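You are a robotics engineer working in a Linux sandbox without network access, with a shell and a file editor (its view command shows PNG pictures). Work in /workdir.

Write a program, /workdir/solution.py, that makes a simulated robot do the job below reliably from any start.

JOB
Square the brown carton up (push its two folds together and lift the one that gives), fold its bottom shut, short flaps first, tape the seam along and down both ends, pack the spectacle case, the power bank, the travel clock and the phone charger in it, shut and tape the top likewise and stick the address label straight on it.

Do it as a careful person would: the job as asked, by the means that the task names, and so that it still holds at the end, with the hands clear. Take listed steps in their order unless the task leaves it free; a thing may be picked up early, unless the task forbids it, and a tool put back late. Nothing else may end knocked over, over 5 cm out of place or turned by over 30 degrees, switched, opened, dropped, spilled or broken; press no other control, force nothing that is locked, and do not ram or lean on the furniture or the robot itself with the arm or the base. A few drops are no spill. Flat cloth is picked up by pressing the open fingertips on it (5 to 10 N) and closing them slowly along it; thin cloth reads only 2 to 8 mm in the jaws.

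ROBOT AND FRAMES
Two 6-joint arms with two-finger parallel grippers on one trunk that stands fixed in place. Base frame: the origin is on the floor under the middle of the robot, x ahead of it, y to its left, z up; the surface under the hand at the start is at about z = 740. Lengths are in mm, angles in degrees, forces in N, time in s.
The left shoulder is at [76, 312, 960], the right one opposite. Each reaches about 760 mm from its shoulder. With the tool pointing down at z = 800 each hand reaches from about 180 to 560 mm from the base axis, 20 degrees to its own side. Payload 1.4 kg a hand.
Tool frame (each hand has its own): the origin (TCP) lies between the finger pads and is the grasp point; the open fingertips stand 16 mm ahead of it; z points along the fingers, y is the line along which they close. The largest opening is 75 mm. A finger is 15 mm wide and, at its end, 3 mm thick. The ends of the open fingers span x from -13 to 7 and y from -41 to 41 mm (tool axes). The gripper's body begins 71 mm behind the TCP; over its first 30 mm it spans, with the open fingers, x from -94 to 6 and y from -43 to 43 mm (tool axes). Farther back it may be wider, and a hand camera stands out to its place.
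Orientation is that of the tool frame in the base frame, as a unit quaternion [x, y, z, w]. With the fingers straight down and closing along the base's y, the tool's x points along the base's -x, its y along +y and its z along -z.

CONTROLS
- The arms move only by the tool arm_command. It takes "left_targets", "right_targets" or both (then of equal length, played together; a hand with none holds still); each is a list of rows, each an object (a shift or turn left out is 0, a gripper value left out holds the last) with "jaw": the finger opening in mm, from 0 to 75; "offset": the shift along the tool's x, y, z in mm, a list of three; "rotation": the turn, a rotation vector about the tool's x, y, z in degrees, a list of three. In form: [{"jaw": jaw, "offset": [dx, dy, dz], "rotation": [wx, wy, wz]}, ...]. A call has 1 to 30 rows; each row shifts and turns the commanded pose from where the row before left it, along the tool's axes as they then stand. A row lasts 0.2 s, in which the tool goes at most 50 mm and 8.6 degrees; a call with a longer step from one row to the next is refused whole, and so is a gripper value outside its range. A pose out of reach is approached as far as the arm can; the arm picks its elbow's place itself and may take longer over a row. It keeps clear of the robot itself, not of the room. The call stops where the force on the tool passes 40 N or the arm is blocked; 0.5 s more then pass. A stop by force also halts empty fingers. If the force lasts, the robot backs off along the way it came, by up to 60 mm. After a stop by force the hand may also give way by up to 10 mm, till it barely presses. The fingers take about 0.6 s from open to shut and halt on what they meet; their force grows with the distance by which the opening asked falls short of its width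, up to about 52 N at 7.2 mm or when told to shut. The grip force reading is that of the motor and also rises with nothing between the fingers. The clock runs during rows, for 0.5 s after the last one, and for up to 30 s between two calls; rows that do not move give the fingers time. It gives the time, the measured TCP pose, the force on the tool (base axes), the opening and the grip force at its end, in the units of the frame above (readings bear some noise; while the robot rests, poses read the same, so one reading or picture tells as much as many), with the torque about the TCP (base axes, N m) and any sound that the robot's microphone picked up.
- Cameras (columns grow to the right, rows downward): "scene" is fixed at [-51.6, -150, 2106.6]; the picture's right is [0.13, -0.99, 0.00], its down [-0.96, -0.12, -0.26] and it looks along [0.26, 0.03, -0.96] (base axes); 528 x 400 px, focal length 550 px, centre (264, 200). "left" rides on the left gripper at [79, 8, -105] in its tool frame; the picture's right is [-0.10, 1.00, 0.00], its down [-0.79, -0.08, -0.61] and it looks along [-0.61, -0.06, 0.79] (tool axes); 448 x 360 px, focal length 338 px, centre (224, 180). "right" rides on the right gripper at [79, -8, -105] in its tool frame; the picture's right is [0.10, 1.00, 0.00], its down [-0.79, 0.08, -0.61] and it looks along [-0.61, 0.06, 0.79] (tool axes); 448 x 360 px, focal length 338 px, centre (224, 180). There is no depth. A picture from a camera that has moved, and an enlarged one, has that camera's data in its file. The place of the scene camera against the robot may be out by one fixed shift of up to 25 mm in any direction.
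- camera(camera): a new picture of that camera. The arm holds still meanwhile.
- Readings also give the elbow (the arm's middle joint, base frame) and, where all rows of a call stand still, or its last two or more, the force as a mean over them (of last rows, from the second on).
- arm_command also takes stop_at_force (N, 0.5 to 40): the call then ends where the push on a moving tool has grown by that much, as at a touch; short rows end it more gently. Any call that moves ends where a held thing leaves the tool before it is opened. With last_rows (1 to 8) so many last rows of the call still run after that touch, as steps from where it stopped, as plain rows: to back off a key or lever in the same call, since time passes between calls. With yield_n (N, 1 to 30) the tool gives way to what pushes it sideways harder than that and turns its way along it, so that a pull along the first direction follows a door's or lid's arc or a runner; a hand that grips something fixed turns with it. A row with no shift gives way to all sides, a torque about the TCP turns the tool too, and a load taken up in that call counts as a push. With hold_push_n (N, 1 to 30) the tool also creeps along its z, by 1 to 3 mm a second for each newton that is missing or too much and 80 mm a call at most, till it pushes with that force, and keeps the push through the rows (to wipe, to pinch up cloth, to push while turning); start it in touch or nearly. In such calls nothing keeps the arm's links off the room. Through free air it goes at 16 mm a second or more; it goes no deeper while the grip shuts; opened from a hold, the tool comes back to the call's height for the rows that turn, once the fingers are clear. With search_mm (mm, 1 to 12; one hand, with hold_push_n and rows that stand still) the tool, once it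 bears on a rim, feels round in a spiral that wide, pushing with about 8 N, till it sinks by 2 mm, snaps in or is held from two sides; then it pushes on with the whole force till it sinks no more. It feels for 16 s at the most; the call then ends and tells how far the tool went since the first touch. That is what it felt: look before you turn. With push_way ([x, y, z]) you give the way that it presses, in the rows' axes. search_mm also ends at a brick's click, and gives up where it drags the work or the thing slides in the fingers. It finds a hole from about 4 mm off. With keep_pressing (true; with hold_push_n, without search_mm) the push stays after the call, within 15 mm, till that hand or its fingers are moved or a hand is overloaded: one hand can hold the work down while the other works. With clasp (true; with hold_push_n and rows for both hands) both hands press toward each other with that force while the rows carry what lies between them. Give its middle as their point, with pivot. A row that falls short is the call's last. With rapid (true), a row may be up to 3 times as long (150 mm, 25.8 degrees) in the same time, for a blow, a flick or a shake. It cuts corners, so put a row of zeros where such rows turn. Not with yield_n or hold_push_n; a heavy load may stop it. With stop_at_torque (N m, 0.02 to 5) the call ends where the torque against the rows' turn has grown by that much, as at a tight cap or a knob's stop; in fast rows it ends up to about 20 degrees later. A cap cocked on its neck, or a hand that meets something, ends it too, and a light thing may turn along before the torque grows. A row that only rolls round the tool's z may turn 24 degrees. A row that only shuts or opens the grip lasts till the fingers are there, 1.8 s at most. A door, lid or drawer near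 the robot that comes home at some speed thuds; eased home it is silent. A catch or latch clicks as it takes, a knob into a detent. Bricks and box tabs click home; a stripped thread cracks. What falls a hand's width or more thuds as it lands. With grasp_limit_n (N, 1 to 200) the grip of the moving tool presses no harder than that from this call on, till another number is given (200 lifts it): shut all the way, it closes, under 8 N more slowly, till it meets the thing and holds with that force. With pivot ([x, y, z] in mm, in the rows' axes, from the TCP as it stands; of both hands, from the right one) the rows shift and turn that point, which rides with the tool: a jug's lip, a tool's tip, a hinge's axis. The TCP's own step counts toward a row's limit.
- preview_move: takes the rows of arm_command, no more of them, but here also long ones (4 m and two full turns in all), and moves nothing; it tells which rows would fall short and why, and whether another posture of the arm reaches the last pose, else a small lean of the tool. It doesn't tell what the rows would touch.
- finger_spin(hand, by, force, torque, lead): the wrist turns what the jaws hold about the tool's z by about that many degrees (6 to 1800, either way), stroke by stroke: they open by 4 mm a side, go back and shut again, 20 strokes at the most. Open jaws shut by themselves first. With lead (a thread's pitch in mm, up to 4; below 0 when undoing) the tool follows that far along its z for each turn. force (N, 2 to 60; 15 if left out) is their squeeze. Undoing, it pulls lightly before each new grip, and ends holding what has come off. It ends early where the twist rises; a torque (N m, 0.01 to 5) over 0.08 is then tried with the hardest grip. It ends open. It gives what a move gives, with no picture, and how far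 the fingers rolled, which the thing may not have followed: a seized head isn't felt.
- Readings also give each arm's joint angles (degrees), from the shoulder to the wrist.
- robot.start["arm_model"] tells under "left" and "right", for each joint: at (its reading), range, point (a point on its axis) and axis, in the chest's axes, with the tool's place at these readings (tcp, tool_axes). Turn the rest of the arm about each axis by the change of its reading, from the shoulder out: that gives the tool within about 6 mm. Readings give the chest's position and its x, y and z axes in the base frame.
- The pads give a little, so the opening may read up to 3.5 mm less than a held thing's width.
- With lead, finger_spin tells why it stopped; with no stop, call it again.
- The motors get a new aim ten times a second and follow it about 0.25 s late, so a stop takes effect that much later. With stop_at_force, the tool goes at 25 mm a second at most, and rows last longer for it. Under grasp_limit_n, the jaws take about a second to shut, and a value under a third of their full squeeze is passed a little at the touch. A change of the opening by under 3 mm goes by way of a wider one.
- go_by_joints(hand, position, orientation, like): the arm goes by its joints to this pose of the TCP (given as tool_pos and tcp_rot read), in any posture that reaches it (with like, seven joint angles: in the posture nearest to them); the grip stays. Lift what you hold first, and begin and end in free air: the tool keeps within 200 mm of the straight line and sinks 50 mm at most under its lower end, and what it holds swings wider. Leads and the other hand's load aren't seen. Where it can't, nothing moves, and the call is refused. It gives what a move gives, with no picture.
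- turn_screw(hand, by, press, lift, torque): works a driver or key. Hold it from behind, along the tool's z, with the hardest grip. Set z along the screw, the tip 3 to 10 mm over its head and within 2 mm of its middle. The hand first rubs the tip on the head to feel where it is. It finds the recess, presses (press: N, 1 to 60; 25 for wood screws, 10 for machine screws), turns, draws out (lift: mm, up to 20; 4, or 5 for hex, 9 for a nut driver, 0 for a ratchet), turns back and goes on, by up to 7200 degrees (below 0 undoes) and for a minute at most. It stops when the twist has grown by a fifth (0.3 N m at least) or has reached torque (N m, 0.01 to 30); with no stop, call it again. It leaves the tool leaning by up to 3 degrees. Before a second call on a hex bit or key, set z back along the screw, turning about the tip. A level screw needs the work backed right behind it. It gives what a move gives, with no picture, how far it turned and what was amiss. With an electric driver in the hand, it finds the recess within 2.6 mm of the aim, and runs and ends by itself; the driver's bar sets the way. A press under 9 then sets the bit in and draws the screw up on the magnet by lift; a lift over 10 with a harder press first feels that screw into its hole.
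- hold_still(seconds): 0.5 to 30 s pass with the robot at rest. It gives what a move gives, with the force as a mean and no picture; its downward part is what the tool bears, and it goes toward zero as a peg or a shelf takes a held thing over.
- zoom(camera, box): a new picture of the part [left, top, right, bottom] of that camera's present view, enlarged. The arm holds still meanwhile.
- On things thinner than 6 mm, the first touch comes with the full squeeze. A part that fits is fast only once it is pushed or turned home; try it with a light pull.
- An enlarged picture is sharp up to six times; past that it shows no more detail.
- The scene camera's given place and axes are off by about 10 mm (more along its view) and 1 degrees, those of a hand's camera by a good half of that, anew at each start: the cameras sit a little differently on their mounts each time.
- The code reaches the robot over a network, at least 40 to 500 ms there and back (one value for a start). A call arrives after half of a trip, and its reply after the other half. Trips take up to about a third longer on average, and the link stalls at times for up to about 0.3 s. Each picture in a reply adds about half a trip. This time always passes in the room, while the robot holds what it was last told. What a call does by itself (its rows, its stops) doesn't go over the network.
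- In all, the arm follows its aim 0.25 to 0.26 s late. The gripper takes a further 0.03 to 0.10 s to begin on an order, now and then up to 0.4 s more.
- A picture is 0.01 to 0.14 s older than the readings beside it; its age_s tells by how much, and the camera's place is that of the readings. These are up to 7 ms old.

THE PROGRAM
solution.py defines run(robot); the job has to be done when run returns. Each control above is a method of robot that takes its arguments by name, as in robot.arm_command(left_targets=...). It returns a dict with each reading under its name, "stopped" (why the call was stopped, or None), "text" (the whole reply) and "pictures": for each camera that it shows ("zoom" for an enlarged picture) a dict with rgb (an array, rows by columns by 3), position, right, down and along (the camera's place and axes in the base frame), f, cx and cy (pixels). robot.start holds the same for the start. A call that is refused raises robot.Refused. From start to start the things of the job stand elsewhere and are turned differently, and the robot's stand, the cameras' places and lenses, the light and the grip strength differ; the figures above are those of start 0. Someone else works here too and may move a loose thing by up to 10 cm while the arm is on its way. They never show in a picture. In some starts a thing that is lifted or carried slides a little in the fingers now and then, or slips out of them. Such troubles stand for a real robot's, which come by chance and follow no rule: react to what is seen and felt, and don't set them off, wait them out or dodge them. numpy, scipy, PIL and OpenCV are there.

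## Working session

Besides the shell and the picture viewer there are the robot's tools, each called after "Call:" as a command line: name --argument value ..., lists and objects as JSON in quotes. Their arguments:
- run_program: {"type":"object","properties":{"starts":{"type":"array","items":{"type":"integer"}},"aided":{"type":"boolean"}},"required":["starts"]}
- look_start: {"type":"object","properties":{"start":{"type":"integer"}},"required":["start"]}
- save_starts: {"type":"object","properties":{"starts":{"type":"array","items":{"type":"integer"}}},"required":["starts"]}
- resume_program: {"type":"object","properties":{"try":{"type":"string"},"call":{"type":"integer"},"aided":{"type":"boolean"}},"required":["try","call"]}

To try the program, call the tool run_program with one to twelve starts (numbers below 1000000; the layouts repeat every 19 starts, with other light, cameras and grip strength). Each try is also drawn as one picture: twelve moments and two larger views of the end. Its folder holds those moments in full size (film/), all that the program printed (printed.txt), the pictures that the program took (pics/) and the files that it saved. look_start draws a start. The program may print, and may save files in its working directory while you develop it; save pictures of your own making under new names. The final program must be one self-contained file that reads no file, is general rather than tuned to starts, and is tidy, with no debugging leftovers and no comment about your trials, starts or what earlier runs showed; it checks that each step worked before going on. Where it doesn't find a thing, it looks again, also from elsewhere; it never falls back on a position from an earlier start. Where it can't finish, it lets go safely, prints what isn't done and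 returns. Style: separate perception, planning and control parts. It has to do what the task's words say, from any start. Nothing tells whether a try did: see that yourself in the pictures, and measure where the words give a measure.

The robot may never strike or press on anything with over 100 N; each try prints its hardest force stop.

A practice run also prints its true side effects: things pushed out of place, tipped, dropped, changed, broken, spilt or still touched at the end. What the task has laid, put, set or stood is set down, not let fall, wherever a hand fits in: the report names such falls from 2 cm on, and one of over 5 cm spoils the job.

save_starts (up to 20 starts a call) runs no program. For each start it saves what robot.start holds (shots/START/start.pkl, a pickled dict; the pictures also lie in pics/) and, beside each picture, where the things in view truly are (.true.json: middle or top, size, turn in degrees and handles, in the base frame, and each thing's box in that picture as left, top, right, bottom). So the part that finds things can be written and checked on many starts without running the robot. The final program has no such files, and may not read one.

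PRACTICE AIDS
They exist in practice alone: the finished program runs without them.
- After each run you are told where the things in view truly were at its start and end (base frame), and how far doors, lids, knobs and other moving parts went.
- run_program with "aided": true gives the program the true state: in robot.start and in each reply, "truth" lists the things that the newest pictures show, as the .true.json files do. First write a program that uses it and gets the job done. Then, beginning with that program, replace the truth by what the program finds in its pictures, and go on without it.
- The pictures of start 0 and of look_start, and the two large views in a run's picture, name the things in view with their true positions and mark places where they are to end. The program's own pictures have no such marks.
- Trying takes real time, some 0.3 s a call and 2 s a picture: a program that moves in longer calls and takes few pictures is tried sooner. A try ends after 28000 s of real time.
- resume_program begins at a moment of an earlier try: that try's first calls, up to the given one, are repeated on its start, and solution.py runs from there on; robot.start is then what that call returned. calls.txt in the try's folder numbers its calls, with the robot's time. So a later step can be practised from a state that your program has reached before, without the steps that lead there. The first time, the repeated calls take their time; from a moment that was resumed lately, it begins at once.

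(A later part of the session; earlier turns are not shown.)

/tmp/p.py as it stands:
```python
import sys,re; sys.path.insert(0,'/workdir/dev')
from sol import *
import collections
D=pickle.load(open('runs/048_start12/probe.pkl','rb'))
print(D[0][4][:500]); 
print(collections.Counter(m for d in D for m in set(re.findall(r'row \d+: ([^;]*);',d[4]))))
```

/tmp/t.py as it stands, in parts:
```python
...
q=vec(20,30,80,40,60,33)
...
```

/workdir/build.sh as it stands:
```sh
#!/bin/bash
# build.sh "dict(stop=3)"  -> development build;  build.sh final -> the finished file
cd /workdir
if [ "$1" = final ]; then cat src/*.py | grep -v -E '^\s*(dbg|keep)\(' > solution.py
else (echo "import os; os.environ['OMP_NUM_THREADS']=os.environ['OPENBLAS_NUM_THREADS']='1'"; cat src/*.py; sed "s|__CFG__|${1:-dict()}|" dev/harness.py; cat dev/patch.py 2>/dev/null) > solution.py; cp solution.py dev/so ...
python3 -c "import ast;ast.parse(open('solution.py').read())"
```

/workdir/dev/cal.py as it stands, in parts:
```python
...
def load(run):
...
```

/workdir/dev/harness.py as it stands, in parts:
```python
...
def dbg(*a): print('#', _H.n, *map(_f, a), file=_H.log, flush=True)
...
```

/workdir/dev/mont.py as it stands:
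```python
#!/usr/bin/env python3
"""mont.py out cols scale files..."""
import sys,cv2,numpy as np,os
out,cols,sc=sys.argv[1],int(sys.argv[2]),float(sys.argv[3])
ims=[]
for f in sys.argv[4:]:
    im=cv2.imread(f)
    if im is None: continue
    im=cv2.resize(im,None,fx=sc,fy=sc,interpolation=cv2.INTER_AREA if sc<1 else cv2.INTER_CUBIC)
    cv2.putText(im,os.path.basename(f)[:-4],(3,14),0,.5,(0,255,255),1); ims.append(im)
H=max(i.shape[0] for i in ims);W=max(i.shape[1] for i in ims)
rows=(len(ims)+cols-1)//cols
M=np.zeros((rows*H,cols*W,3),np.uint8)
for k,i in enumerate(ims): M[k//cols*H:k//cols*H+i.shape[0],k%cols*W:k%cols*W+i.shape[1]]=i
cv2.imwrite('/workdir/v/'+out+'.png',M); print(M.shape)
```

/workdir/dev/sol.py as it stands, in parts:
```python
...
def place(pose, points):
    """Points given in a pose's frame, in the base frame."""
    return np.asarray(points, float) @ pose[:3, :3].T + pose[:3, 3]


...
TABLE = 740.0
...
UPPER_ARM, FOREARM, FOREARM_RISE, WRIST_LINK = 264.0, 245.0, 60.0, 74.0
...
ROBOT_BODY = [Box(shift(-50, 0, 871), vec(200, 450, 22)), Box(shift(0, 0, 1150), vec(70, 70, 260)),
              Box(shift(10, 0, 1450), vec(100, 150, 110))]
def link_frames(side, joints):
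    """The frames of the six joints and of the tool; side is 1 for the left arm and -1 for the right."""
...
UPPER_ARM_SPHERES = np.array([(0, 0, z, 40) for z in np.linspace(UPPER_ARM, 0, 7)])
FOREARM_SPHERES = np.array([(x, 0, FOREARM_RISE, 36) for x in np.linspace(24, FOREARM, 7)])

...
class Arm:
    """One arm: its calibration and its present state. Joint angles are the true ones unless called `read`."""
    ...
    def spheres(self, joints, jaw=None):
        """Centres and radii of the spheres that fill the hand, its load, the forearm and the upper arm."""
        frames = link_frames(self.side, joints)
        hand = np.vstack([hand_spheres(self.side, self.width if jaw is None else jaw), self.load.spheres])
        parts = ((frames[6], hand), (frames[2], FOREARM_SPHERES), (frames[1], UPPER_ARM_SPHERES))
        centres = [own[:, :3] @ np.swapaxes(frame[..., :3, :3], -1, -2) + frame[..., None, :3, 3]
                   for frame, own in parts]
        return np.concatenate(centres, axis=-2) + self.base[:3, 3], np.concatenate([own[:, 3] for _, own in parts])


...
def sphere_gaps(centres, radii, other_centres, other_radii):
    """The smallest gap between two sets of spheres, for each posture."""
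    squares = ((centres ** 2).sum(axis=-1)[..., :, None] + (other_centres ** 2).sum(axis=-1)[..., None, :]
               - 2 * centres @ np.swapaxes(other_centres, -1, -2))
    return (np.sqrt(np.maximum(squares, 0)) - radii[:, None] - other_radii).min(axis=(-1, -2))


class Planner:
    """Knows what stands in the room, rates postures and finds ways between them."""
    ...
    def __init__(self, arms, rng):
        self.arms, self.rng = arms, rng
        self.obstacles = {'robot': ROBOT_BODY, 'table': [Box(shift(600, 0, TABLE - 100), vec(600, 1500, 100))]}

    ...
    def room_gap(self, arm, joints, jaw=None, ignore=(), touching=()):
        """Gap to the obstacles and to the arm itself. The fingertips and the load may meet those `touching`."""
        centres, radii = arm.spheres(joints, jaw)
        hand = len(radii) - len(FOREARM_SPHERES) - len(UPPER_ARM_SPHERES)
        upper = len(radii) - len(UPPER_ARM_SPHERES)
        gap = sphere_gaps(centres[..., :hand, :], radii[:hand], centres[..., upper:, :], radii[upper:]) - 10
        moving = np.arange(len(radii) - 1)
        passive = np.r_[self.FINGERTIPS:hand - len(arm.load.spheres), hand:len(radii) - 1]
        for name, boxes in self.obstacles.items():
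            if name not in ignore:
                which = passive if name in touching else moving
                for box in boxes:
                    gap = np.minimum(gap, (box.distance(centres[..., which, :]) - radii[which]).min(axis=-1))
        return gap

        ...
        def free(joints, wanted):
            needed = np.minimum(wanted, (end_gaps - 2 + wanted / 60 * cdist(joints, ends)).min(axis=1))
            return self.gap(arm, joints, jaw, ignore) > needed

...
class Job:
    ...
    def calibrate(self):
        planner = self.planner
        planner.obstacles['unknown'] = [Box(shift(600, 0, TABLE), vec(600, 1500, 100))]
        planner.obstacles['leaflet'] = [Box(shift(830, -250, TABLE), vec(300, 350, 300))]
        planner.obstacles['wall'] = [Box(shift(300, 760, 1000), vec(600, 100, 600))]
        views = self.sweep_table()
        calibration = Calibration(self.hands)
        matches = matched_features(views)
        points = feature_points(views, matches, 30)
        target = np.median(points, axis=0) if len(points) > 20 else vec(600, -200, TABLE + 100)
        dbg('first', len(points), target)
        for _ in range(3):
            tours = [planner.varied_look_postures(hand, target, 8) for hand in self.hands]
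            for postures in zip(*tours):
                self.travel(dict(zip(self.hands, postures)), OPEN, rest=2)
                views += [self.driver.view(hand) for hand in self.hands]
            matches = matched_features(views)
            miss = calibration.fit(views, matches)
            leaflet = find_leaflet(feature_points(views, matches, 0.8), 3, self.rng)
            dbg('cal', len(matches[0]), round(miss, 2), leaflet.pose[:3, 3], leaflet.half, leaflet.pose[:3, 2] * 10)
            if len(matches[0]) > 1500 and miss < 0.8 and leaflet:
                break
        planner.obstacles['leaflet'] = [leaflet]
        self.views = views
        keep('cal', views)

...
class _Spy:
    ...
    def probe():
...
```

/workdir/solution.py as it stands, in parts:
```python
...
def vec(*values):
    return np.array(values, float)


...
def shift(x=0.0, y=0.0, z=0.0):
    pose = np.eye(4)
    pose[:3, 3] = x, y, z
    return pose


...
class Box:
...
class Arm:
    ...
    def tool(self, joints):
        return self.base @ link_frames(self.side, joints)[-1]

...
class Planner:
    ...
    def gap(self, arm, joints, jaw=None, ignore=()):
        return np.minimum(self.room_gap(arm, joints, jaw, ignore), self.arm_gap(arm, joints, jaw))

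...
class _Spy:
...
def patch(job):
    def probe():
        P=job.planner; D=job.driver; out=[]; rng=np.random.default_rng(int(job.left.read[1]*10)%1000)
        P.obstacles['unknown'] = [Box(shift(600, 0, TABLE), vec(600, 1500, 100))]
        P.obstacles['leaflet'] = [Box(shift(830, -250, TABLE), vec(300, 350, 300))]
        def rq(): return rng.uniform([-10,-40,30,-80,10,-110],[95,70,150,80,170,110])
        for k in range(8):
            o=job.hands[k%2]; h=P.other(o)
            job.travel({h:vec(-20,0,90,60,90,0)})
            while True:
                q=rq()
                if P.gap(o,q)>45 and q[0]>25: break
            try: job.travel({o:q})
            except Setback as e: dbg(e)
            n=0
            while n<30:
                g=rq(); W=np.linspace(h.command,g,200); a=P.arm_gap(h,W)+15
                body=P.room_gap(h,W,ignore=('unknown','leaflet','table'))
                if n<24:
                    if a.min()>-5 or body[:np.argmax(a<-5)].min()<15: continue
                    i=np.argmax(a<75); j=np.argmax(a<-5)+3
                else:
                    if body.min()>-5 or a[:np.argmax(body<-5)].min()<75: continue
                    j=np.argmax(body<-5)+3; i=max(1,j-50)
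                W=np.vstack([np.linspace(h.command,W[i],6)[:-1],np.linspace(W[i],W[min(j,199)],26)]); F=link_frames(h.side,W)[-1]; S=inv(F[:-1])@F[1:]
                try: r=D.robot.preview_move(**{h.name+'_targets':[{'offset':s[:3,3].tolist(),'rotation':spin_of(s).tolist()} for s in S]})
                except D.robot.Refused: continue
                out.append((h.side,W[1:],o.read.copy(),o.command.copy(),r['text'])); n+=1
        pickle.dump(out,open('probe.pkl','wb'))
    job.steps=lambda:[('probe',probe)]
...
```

Call:
run_program --starts '[12]' --aided true

```text
start 12: the program ran to its end; ended at 114 s after 165 calls; force stops 1, the hardest at 40 N; side effects: none; picture: runs/048_start12/film.png
truly, at the start (base frame, mm): brown carton middle [490.0, -195.0, 742.0], turned -90.0 degrees; spectacle case middle [369.0, 173.0, 757.0], turned 14.0 degrees; brown carton inside top [445.0, -195.0, 818.0], turned -90.0 degrees; power bank middle [445.0, 24.0, 751.0], turned 100.0 degrees; travel clock middle [546.0, 218.0, 753.0], turned -15.0 degrees; phone charger middle [571.0, 114.0, 754.0], turned 31.0 degrees; address label middle [660.0, 70.0, 815.0], turned -90.0 degrees; brown carton left bottom flap middle [405.0, -160.0, 748.0], turned to 0.0 degrees (shut 90.0, open 0.0); brown carton front bottom flap middle [401.0, -195.0, 742.0], turned to 0.0 degrees (shut 90.0, open 0.0); brown carton left wall middle [490.0, -160.0, 748.0], turned to 2.0 degrees (shut 90.0, open 0.0); brown carton back bottom flap middle [401.0, -345.0, 751.0], turned to 0.0 degrees (shut 90.0, open 0.0); brown carton back wall middle [490.0, -345.0, 751.0], turned to 178.0 degrees (shut 90.0, open 0.0); brown carton left top flap middle [575.0, -160.0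, 748.0], turned to 0.0 degrees (shut 90.0, open 0.0); brown carton front top flap middle [579.0, -195.0, 742.0], turned to 0.0 degrees (shut 90.0, open 0.0); brown carton back top flap middle [579.0, -345.0, 751.0], turned to 0.0 degrees (shut 90.0, open 0.0); carton leaflet middle [718.0, -260.0, 883.0], turned -90.0 degrees
truly, at the end (base frame, mm): spectacle case middle [369.0, 173.0, 757.0], turned 14.0 degrees; brown carton inside top [445.0, -195.0, 818.0], turned -90.0 degrees; power bank middle [445.0, 24.0, 751.0], turned 100.0 degrees; travel clock middle [546.0, 218.0, 753.0], turned -15.0 degrees; phone charger middle [571.0, 114.0, 754.0], turned 31.0 degrees; address label middle [660.0, 70.0, 815.0], turned -90.0 degrees; brown carton back bottom flap middle [401.0, -345.0, 751.0], turned to 0.0 degrees (shut 90.0, open 0.0); brown carton back wall middle [490.0, -345.0, 751.0], turned to 178.0 degrees (shut 90.0, open 0.0); brown carton back top flap middle [579.0, -345.0, 751.0], turned to 0.0 degrees (shut 90.0, open 0.0); red tape gun middle [528.0, -593.0, 769.0], turned 5.0 degrees; brown carton front bottom flap middle [401.0, -195.0, 742.0], turned to 0.0 degrees (shut 90.0, open 0.0); brown carton left bottom flap middle [405.0, -160.0, 748.0], turned to 0.0 degrees (shut 90.0, open 0.0); brown carton left wall middle [490.0, -160.0, 748.0], turned to 2.0 degrees (shut 90.0, open 0.0); carton leaflet middle [718.0, -260.0, 883.0], turned -90.0 degrees; brown carton front top flap middle [579.0, -195.0, 742.0], turned to 0.0 degrees (shut 90.0, open 0.0); brown carton left top flap middle [575.0, -160.0, 748.0], turned to 0.0 degrees (shut 90.0, open 0.0)
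truly, parts that move: brown carton left bottom flap turns from 90 (shut) to 0 (open) degrees: 0 at the start, 0 to 0 on the way, 0 at the end; brown carton front bottom flap turns from 90 (shut) to 0 (open) degrees: 0 at the start, 0 to 0 on the way, 0 at the end; brown carton left wall turns from 90 (shut) to 0 (open) degrees: 2 at the start, 2 to 2 on the way, 2 at the end; brown carton back bottom flap turns from 90 (shut) to 0 (open) degrees: 0 at the start, 0 to 0 on the way, 0 at the end; brown carton back wall turns from 90 (shut) to 0 (open) degrees: 178 at the start, 178 to 178 on the way, 178 at the end; brown carton left top flap turns from 90 (shut) to 0 (open) degrees: 0 at the start, 0 to 0 on the way, 0 at the end; brown carton front top flap turns from 90 (shut) to 0 (open) degrees: 0 at the start, 0 to 0 on the way, 0 at the end; brown carton back top flap turns from 90 (shut) to 0 (open) degrees: 0 at the start, 0 to 0 on the way, 0 at the end
FAIL 0 probe 165 Setback('stopped in row 22 (left hand): the force on the tool passed its limit at 40 N (the readings are from after the stop); the commanded pose is now the measured one')
real 112 cpu 27
```

```bash
cd /workdir; sed -i s/047/048/ /tmp/p.py; python3 /tmp/p.py
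```

```text
Traceback (most recent call last):
  File "/tmp/p.py", line 4, in <module>
    D=pickle.load(open('runs/048_start12/probe.pkl','rb'))
                  ~~~~^^^^^^^^^^^^^^^^^^^^^^^^^^^^^^^^^^^
FileNotFoundError: [Errno 2] No such file or directory: 'runs/048_start12/probe.pkl'
```

```bash
cd /workdir; grep -v '^ ' runs/048_start12/log.txt | tail -6 | cut -c1-330; ls runs/048_start12/film; dev/mont.py a 3 .8 $(ls runs/048_start12/film/*.png | tail -5|head -3)
```

```text
133 arm l[-211,502,1336] w75 bw:178 carton 490,-195,742 y-90 t0 
134 arm l[-35,458,1642] w75 bw:178 carton 490,-195,742 y-90 t0 
165 arm l[279,623,1462] w75 bw:178 carton 490,-195,742 y-90 t0 !! stopped in row 22 (left hand): the force on the tool passed its limit at 40 N (the readings are from after the stop); the commanded pose is now the measured one
# 165 Traceback (most recent call last):
<run_path>.Setback: stopped in row 22 (left hand): the force on the tool passed its limit at 40 N (the readings are from after the stop); the commanded pose is now the measured one

00_0s.png
01_13s.png
02_19s.png
03_31s.png
04_41s.png
05_52s.png
06_58s.png
07_75s.png
08_88s.png
09_99s.png
10_104s.png
11_114s.png
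(320, 1536, 3)
```

View /workdir/v/a.png

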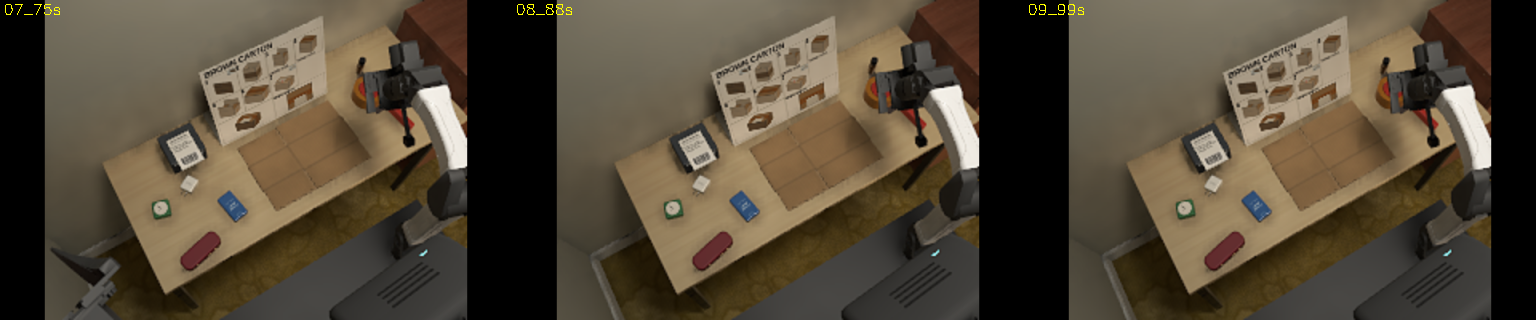

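```bash
cd /workdir; python3 - <<'EOF'
s=open('solution.py').read()
s=s.replace("        def rq():","        P.obstacles['wall'] = [Box(shift(300, 660, 1000), vec(900, 100, 900)),Box(shift(800, 0, 1000), vec(100, 900, 900))]\n        def rq():")
s=s.replace("        pickle.dump(out,open('probe.pkl','wb'))","            pickle.dump(out,open('probe.pkl','wb'))")
s=s.replace("if P.gap(o,q)>45 and q[0]>25: break","if P.gap(o,q)>45 and q[0]>25 and o.tool(q)[2,3]<1200: break").replace("for k in range(8):\n            o=job","for k in range(10):\n            o=job")
open('solution.py','w').write(s)
EOF
```

```text
(no output)
```

Call:
run_program --starts '[12]' --aided true

```text
start 12: the program ran to its end; ended at 156 s after 323 calls; force stops 0; side effects: none; picture: runs/049_start12/film.png
truly, at the start (base frame, mm): brown carton middle [490.0, -195.0, 742.0], turned -90.0 degrees; spectacle case middle [369.0, 173.0, 757.0], turned 14.0 degrees; brown carton inside top [445.0, -195.0, 818.0], turned -90.0 degrees; power bank middle [445.0, 24.0, 751.0], turned 100.0 degrees; travel clock middle [546.0, 218.0, 753.0], turned -15.0 degrees; phone charger middle [571.0, 114.0, 754.0], turned 31.0 degrees; address label middle [660.0, 70.0, 815.0], turned -90.0 degrees; brown carton left bottom flap middle [405.0, -160.0, 748.0], turned to 0.0 degrees (shut 90.0, open 0.0); brown carton front bottom flap middle [401.0, -195.0, 742.0], turned to 0.0 degrees (shut 90.0, open 0.0); brown carton left wall middle [490.0, -160.0, 748.0], turned to 2.0 degrees (shut 90.0, open 0.0); brown carton back bottom flap middle [401.0, -345.0, 751.0], turned to 0.0 degrees (shut 90.0, open 0.0); brown carton back wall middle [490.0, -345.0, 751.0], turned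 to 178.0 degrees (shut 90.0, open 0.0); brown carton left top flap middle [575.0, -160.0, 748.0], turned to 0.0 degrees (shut 90.0, open 0.0); brown carton front top flap middle [579.0, -195.0, 742.0], turned to 0.0 degrees (shut 90.0, open 0.0); brown carton back top flap middle [579.0, -345.0, 751.0], turned to 0.0 degrees (shut 90.0, open 0.0); carton leaflet middle [718.0, -260.0, 883.0], turned -90.0 degrees
truly, at the end (base frame, mm): spectacle case middle [369.0, 173.0, 757.0], turned 14.0 degrees; brown carton inside top [445.0, -195.0, 818.0], turned -90.0 degrees; power bank middle [445.0, 24.0, 751.0], turned 100.0 degrees; travel clock middle [546.0, 218.0, 753.0], turned -15.0 degrees; phone charger middle [571.0, 114.0, 754.0], turned 31.0 degrees; address label middle [660.0, 70.0, 815.0], turned -90.0 degrees; brown carton left bottom flap middle [405.0, -160.0, 748.0], turned to 0.0 degrees (shut 90.0, open 0.0); label feeder middle [686.0, 70.0, 777.0], turned -90.0 degrees; brown carton left wall middle [490.0, -160.0, 748.0], turned to 2.0 degrees (shut 90.0, open 0.0); brown carton front bottom flap middle [401.0, -195.0, 742.0], turned to 0.0 degrees (shut 90.0, open 0.0); brown carton left top flap middle [575.0, -160.0, 748.0], turned to 0.0 degrees (shut 90.0, open 0.0); brown carton front top flap middle [579.0, -195.0, 742.0], turned to 0.0 degrees (shut 90.0, open 0.0)
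truly, parts that move: brown carton left bottom flap turns from 90 (shut) to 0 (open) degrees: 0 at the start, 0 to 0 on the way, 0 at the end; brown carton front bottom flap turns from 90 (shut) to 0 (open) degrees: 0 at the start, 0 to 0 on the way, 0 at the end; brown carton left wall turns from 90 (shut) to 0 (open) degrees: 2 at the start, 2 to 2 on the way, 2 at the end; brown carton back bottom flap turns from 90 (shut) to 0 (open) degrees: 0 at the start, 0 to 0 on the way, 0 at the end; brown carton back wall turns from 90 (shut) to 0 (open) degrees: 178 at the start, 178 to 178 on the way, 178 at the end; brown carton left top flap turns from 90 (shut) to 0 (open) degrees: 0 at the start, 0 to 0 on the way, 0 at the end; brown carton front top flap turns from 90 (shut) to 0 (open) degrees: 0 at the start, 0 to 0 on the way, 0 at the end; brown carton back top flap turns from 90 (shut) to 0 (open) degrees: 0 at the start, 0 to 0 on the way, 0 at the end
1@323 real 134 cpu 14
```

```bash
cd /workdir; sed -i s/048/049/ /tmp/p.py; python3 /tmp/p.py
```

```text
every row is in reach
Counter({'the arm would meet the other arm': 162, "the arm would meet the robot's body": 5, "the arm can't take that pose from this posture": 1})
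```

```bash
cd /workdir; cat > /tmp/p.py <<'EOF'
import sys,re; sys.path.insert(0,'/workdir/dev')
from sol import *
D=pickle.load(open('runs/049_start12/probe.pkl','rb'))
A={1:Arm('left',1),-1:Arm('right',-1)}; P=Planner((A[1],A[-1]),None)
names=['tip']*4+['fing']*10+['body']*9+['wrist']*3+['cam']*3+['fore%d'%i for i in range(7)]+['up%d'%i for i in range(7)]
G=[];free=[];B=[]
for s,W,o,oc,t in D:
    m=re.search(r'row (\d+): the arm would meet the (other|robot)',t)
    def pair(q):
        c,r=A[s].spheres(q); c2,r2=A[-s].spheres(o); d=cdist(c,c2)-r[:,None]-r2; i,j=np.unravel_index(d.argmin(),d.shape); return round(d.min()),names[i],names[j]
    if m and m[2]=='other': k=int(m[1])-1; G.append((pair(W[k]),pair(W[k-1])[0]))
    elif m: k=int(m[1])-1; B.append((round(P.room_gap(A[s],W[k],ignore=('table',))),A[s].tool(W[k])[:3,3].round()))
    else: free.append(min(pair(q) for q in W)[0])
G.sort(reverse=True); print(G[:25]); print(np.percentile([g[0][0] for g in G],[0,10,50,90,100])); print(sorted(free)[:60:4]); print(B)
EOF
python3 /tmp/p.py
```

```text
[((73, 'fing', 'wrist'), 144), ((66, 'fore6', 'fore6'), 70), ((66, 'fore4', 'fing'), 69), ((62, 'fing', 'wrist'), 66), ((59, 'wrist', 'wrist'), 62), ((58, 'fing', 'wrist'), 62), ((57, 'fore6', 'cam'), 61), ((57, 'cam', 'wrist'), 60), ((56, 'fore4', 'fing'), 58), ((56, 'fore3', 'wrist'), 60), ((54, 'fore4', 'wrist'), 58), ((54, 'cam', 'wrist'), 58), ((54, 'cam', 'fing'), 57), ((53, 'wrist', 'wrist'), 56), ((53, 'cam', 'fore6'), 57), ((52, 'fore3', 'wrist'), 56), ((51, 'wrist', 'wrist'), 55), ((50, 'fore6', 'cam'), 54), ((50, 'fore4', 'wrist'), 54), ((50, 'fing', 'body'), 52), ((50, 'cam', 'cam'), 51), ((46, 'fore6', 'fore6'), 50), ((44, 'cam', 'fing'), 47), ((42, 'wrist', 'cam'), 45), ((42, 'fore6', 'cam'), 47)]
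[-17.   -4.   11.5  50.9  73. ]
[-22, -17, -16, -16, -15, -15, -14, -13, -13, -12, -11, -11, -10, -10, -9]
[(15, array([ 196., -327.,  835.])), (-13, array([240., 276., 916.])), (10, array([198., 256., 838.])), (24, array([262., -78., 711.])), (2, array([ 170., -208.,  866.]))]
```

```bash
cd /workdir; cat > /tmp/p2.py <<'EOF'
import sys,re; sys.path.insert(0,'/workdir/dev')
from sol import *
D=pickle.load(open('runs/049_start12/probe.pkl','rb'))
F=[];B=[]
for s,W,o,oc,t in D:
    m=re.search(r'row (\d+): the arm (would meet the other|would|can)',t); k=int(m[1])-1 if m else len(W)
    F+=[(s,q,o) for q in W[max(0,k-(3 if m else 12)):k]]
    if m and 'other' in m[2]: B.append((s,W[k],o))
def pts(s,q):
    f=link_frames(s,q); return dict(sh=f[1][:3,3],el=f[2][:3,3],j4=f[3][:3,3],w=f[4][:3,3],tcp=f[6][:3,3],ax=place(f[6],(-44,0,0)),b=place(f[6],(-44,0,-75)),
      j5=place(f[3],(74,0,40)),j5m=place(f[3],(74,0,-40)),j6=place(f[5],(40,0,0)),t2=place(f[6],(0,0,-70)),t3=place(f[6],(0,0,-130)),cam=place(f[6],(79,0,-105)))
def tab(X): 
    a=[pts(s,q) for s,q,o in X]; b=[pts(-s,o) for s,q,o in X]; return [{k:np.array([p[k] for p in z]) for k in z[0]} for z in(a,b)]
X=tab(F+B); K=list(X[0]); segs=[(a,a) for a in K]+[('sh','el'),('el','j4'),('el','w'),('el','j5'),('el','j6'),('j4','w'),('j4','j5'),('j5','j6'),('w','tcp'),('w','ax'),('w','b'),('j6','tcp'),('j5','tcp'),('j4','tcp'),('t3','tcp'),('t3','t2'),('j6','t2'),('j6','b')]
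t=np.linspace(0,1,13)[:,None]
def S(x,s): return x[s[0]][:,None]*(1-t)+x[s[1]][:,None]*t
R=[]
for i,a in enumerate(segs):
  for b in segs[i:]:
    d=np.minimum(*[sphere_gaps(S(X[u],a),np.zeros(13),S(X[1-u],b),np.zeros(13)) for u in(0,1)]); th=d[:len(F)].min(); R.append((a,b,th,d[len(F):]<th+2.5))
left=np.ones(len(B),bool)
for k in range(9):
    a,b,th,e=max(R,key=lambda r:(r[3]&left).sum()); print(a,b,round(th),(e&left).sum(),e.sum()); left&=~e
print(left.sum(),len(B))
EOF
python3 /tmp/p2.py
```

```text
('sh', 'sh') ('ax', 'ax') 266 19 19
('sh', 'sh') ('t3', 't3') 301 14 14
('j4', 'j4') ('j5', 'j5') 104 6 12
('j5', 'j5') ('j5', 'j6') 88 5 5
('el', 'el') ('j5m', 'j5m') 149 3 4
('el', 'el') ('cam', 'cam') 197 3 4
('el', 'j5') ('j4', 'tcp') 54 3 3
('j4', 'j5') ('j4', 'j5') 90 3 5
('j4', 'j4') ('ax', 'ax') 65 2 2
104 162
```

```bash
cd /workdir; sed -n '1,8p' /tmp/p2.py > /tmp/p3.py; cat >> /tmp/p3.py <<'EOF'
A={1:Arm('left',1),-1:Arm('right',-1)}
g=np.array([sphere_gaps(*A[s].spheres(q),*A[-s].spheres(o)) for s,q,o in B]); gf=np.array([sphere_gaps(*A[s].spheres(q),*A[-s].spheres(o)) for s,q,o in F])
rad=A[1].spheres(np.zeros(6))[1]; rad=np.r_[rad,rad]
def loc(X,l): return np.array([np.vstack([place(inv(link_frames(s,q)[l]),A[-s].spheres(o)[0]),place(inv(link_frames(-s,o)[l]),A[s].spheres(q)[0])]) for s,q,o in X],np.float32)
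LF={l:loc(F,l) for l in(2,3,4,6)};LB={l:loc(B,l) for l in LF}
C={2:list(product(range(-40,300,20),(-40,-20,0,20,40),range(0,121,20))),3:list(product(range(-20,121,15),(-30,-15,0,15,30),range(-110,111,10))),4:list(product(range(-60,81,20),range(-60,61,20),range(-100,101,20))),6:list(product(range(-100,121,20),range(-60,61,20),range(-180,1,20)))}
R=[]
for l in C:
    for c in C[l]:
        c=np.float32(c); r=np.sort((norm(LF[l]-c,axis=2)-rad).min(1))[2]+8; R.append((l,c,r,(norm(LB[l]-c,axis=2)-rad).min(1)-r))
for k in range(6):
    sc=lambda g:(np.maximum(g-10,0)**2).sum()
    l,c,r,d=min(R,key=lambda x:sc(np.minimum(g,x[3]))); g=np.minimum(g,d); print(l,c,round(r),np.sort(g)[::-1][[0,1,2,4,8,16,40]])
EOF
python3 /tmp/p3.py
```

```text
4 [ 0.  0. 60.] 39 [30.1 25.6 24.2 23.5 19.8 16.4 10.6]
2 [60.  0. 60.] 59 [25.6 22.7 21.  19.7 16.4 14.1  9. ]
3 [10.  0.  0.] 50 [19.7 19.2 17.3 15.2 14.1 12.   7.3]
3 [100.   0.  80.] 22 [19.7 15.2 14.1 12.4 10.6  8.4  4. ]
3 [55.  0. 60.] 42 [13.5 12.4 12.1  9.5  9.   7.3  2.3]
2 [-40.  40.  60.] 97 [12.4 12.1 12.   9.3  8.7  7.3  2.3]
```

```bash
cd /workdir; cat > dev/ed.py <<'EOF'
import glob,sys
def rep(old,new,n=1):
    hits=[(f,open(f).read()) for f in sorted(glob.glob('/workdir/src/*.py'))]; hits=[(f,s) for f,s in hits if old in s]
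    c=sum(s.count(old) for f,s in hits)
    if c==0 or (n and c!=n): print('!!! %d hits for: %s'%(c,old[:70])); return
    for f,s in hits: open(f,'w').write(s.replace(old,new))
def fn(name,new):
    """replace a whole def/class (found by its first words) by new text"""
    import re
    for f in sorted(glob.glob('/workdir/src/*.py')):
        L=open(f).read().split('\n')
        for i,l in enumerate(L):
            if re.match(r'\s*(def|class) '+re.escape(name)+r'\b',l):
                ind=len(l)-len(l.lstrip()); j=i+1
                while j<len(L) and (not L[j].strip() or len(L[j])-len(L[j].lstrip())>ind): j+=1
                while not L[j-1].strip(): j-=1
                open(f,'w').write('\n'.join(L[:i]+(new.strip('\n').split('\n') if new else [])+L[j+(0 if new else 1+(ind==0)):])); return
    print('!!! no',name)
EOF
python3 - <<'EOF'
import sys; sys.path.insert(0,'dev'); from ed import *
rep("FOREARM_SPHERES = np.array([(x, 0, FOREARM_RISE, 36) for x in np.linspace(24, FOREARM, 7)])",
"FOREARM_SPHERES = np.array([(x, 0, FOREARM_RISE, radius) for x, radius\n                            in zip(np.linspace(24, FOREARM, 7), (48, 48, 40, 36, 36, 36, 43))])\nWRIST_SPHERES = np.array([(40, 0, 55, 33), (WRIST_LINK, 0, 62, 39)], float)")
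rep("parts = ((frames[6], hand), (frames[2], FOREARM_SPHERES), (frames[1], UPPER_ARM_SPHERES))","parts = ((frames[6], hand), (frames[3], WRIST_SPHERES), (frames[2], FOREARM_SPHERES),\n                 (frames[1], UPPER_ARM_SPHERES))")
rep("fill the hand, its load, the forearm and the upper arm","fill the hand, its load, the wrist, forearm and upper arm")
rep("""        hand = len(radii) - len(FOREARM_SPHERES) - len(UPPER_ARM_SPHERES)
        upper = len(radii) - len(UPPER_ARM_SPHERES)
""","""        upper = len(radii) - len(UPPER_ARM_SPHERES)
        hand = upper - len(FOREARM_SPHERES) - len(WRIST_SPHERES)
""")
rep("        planner.obstacles['wall'] = [Box(shift(300, 760, 1000), vec(600, 100, 600))]\n","        planner.obstacles['behind'] = [Box(shift(740, 0, 1000), vec(100, 1500, 900))]\n")
rep("""        self.obstacles = {'robot': ROBOT_BODY, 'table': [Box(shift(600, 0, TABLE - 100), vec(600, 1500, 100))]}""",
"""        self.obstacles = {'robot': ROBOT_BODY, 'table': [Box(shift(600, 0, TABLE - 100), vec(600, 1500, 100))],
                          'unseen sides': [Box(shift(0, y, 1000), vec(1500, 200, 900)) for y in (760, -1050)]}""")
rep("        dbg('first', len(points), target)","        dbg('first', len(matches[0]), len(points), target)")
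EOF
./build.sh; cat > dev/lg.sh <<'EOF'
#!/bin/bash
# lg.sh [run number] [pattern]: debug lines of all starts of a run
cd /workdir; R=${1:-$(ls runs | tail -1 | cut -d_ -f1)}
for d in $(ls -d runs/${R}_start* | sort -t t -k3 -n); do echo "== $d"; grep -E "${2:-!!|^# |Error|Setback}" $d/log.txt | grep -v -E 'STEP|DONE|Traceback' | cut -c1-${3:-200}; done
EOF
chmod +x dev/lg.sh
```

```text
(no output)
```

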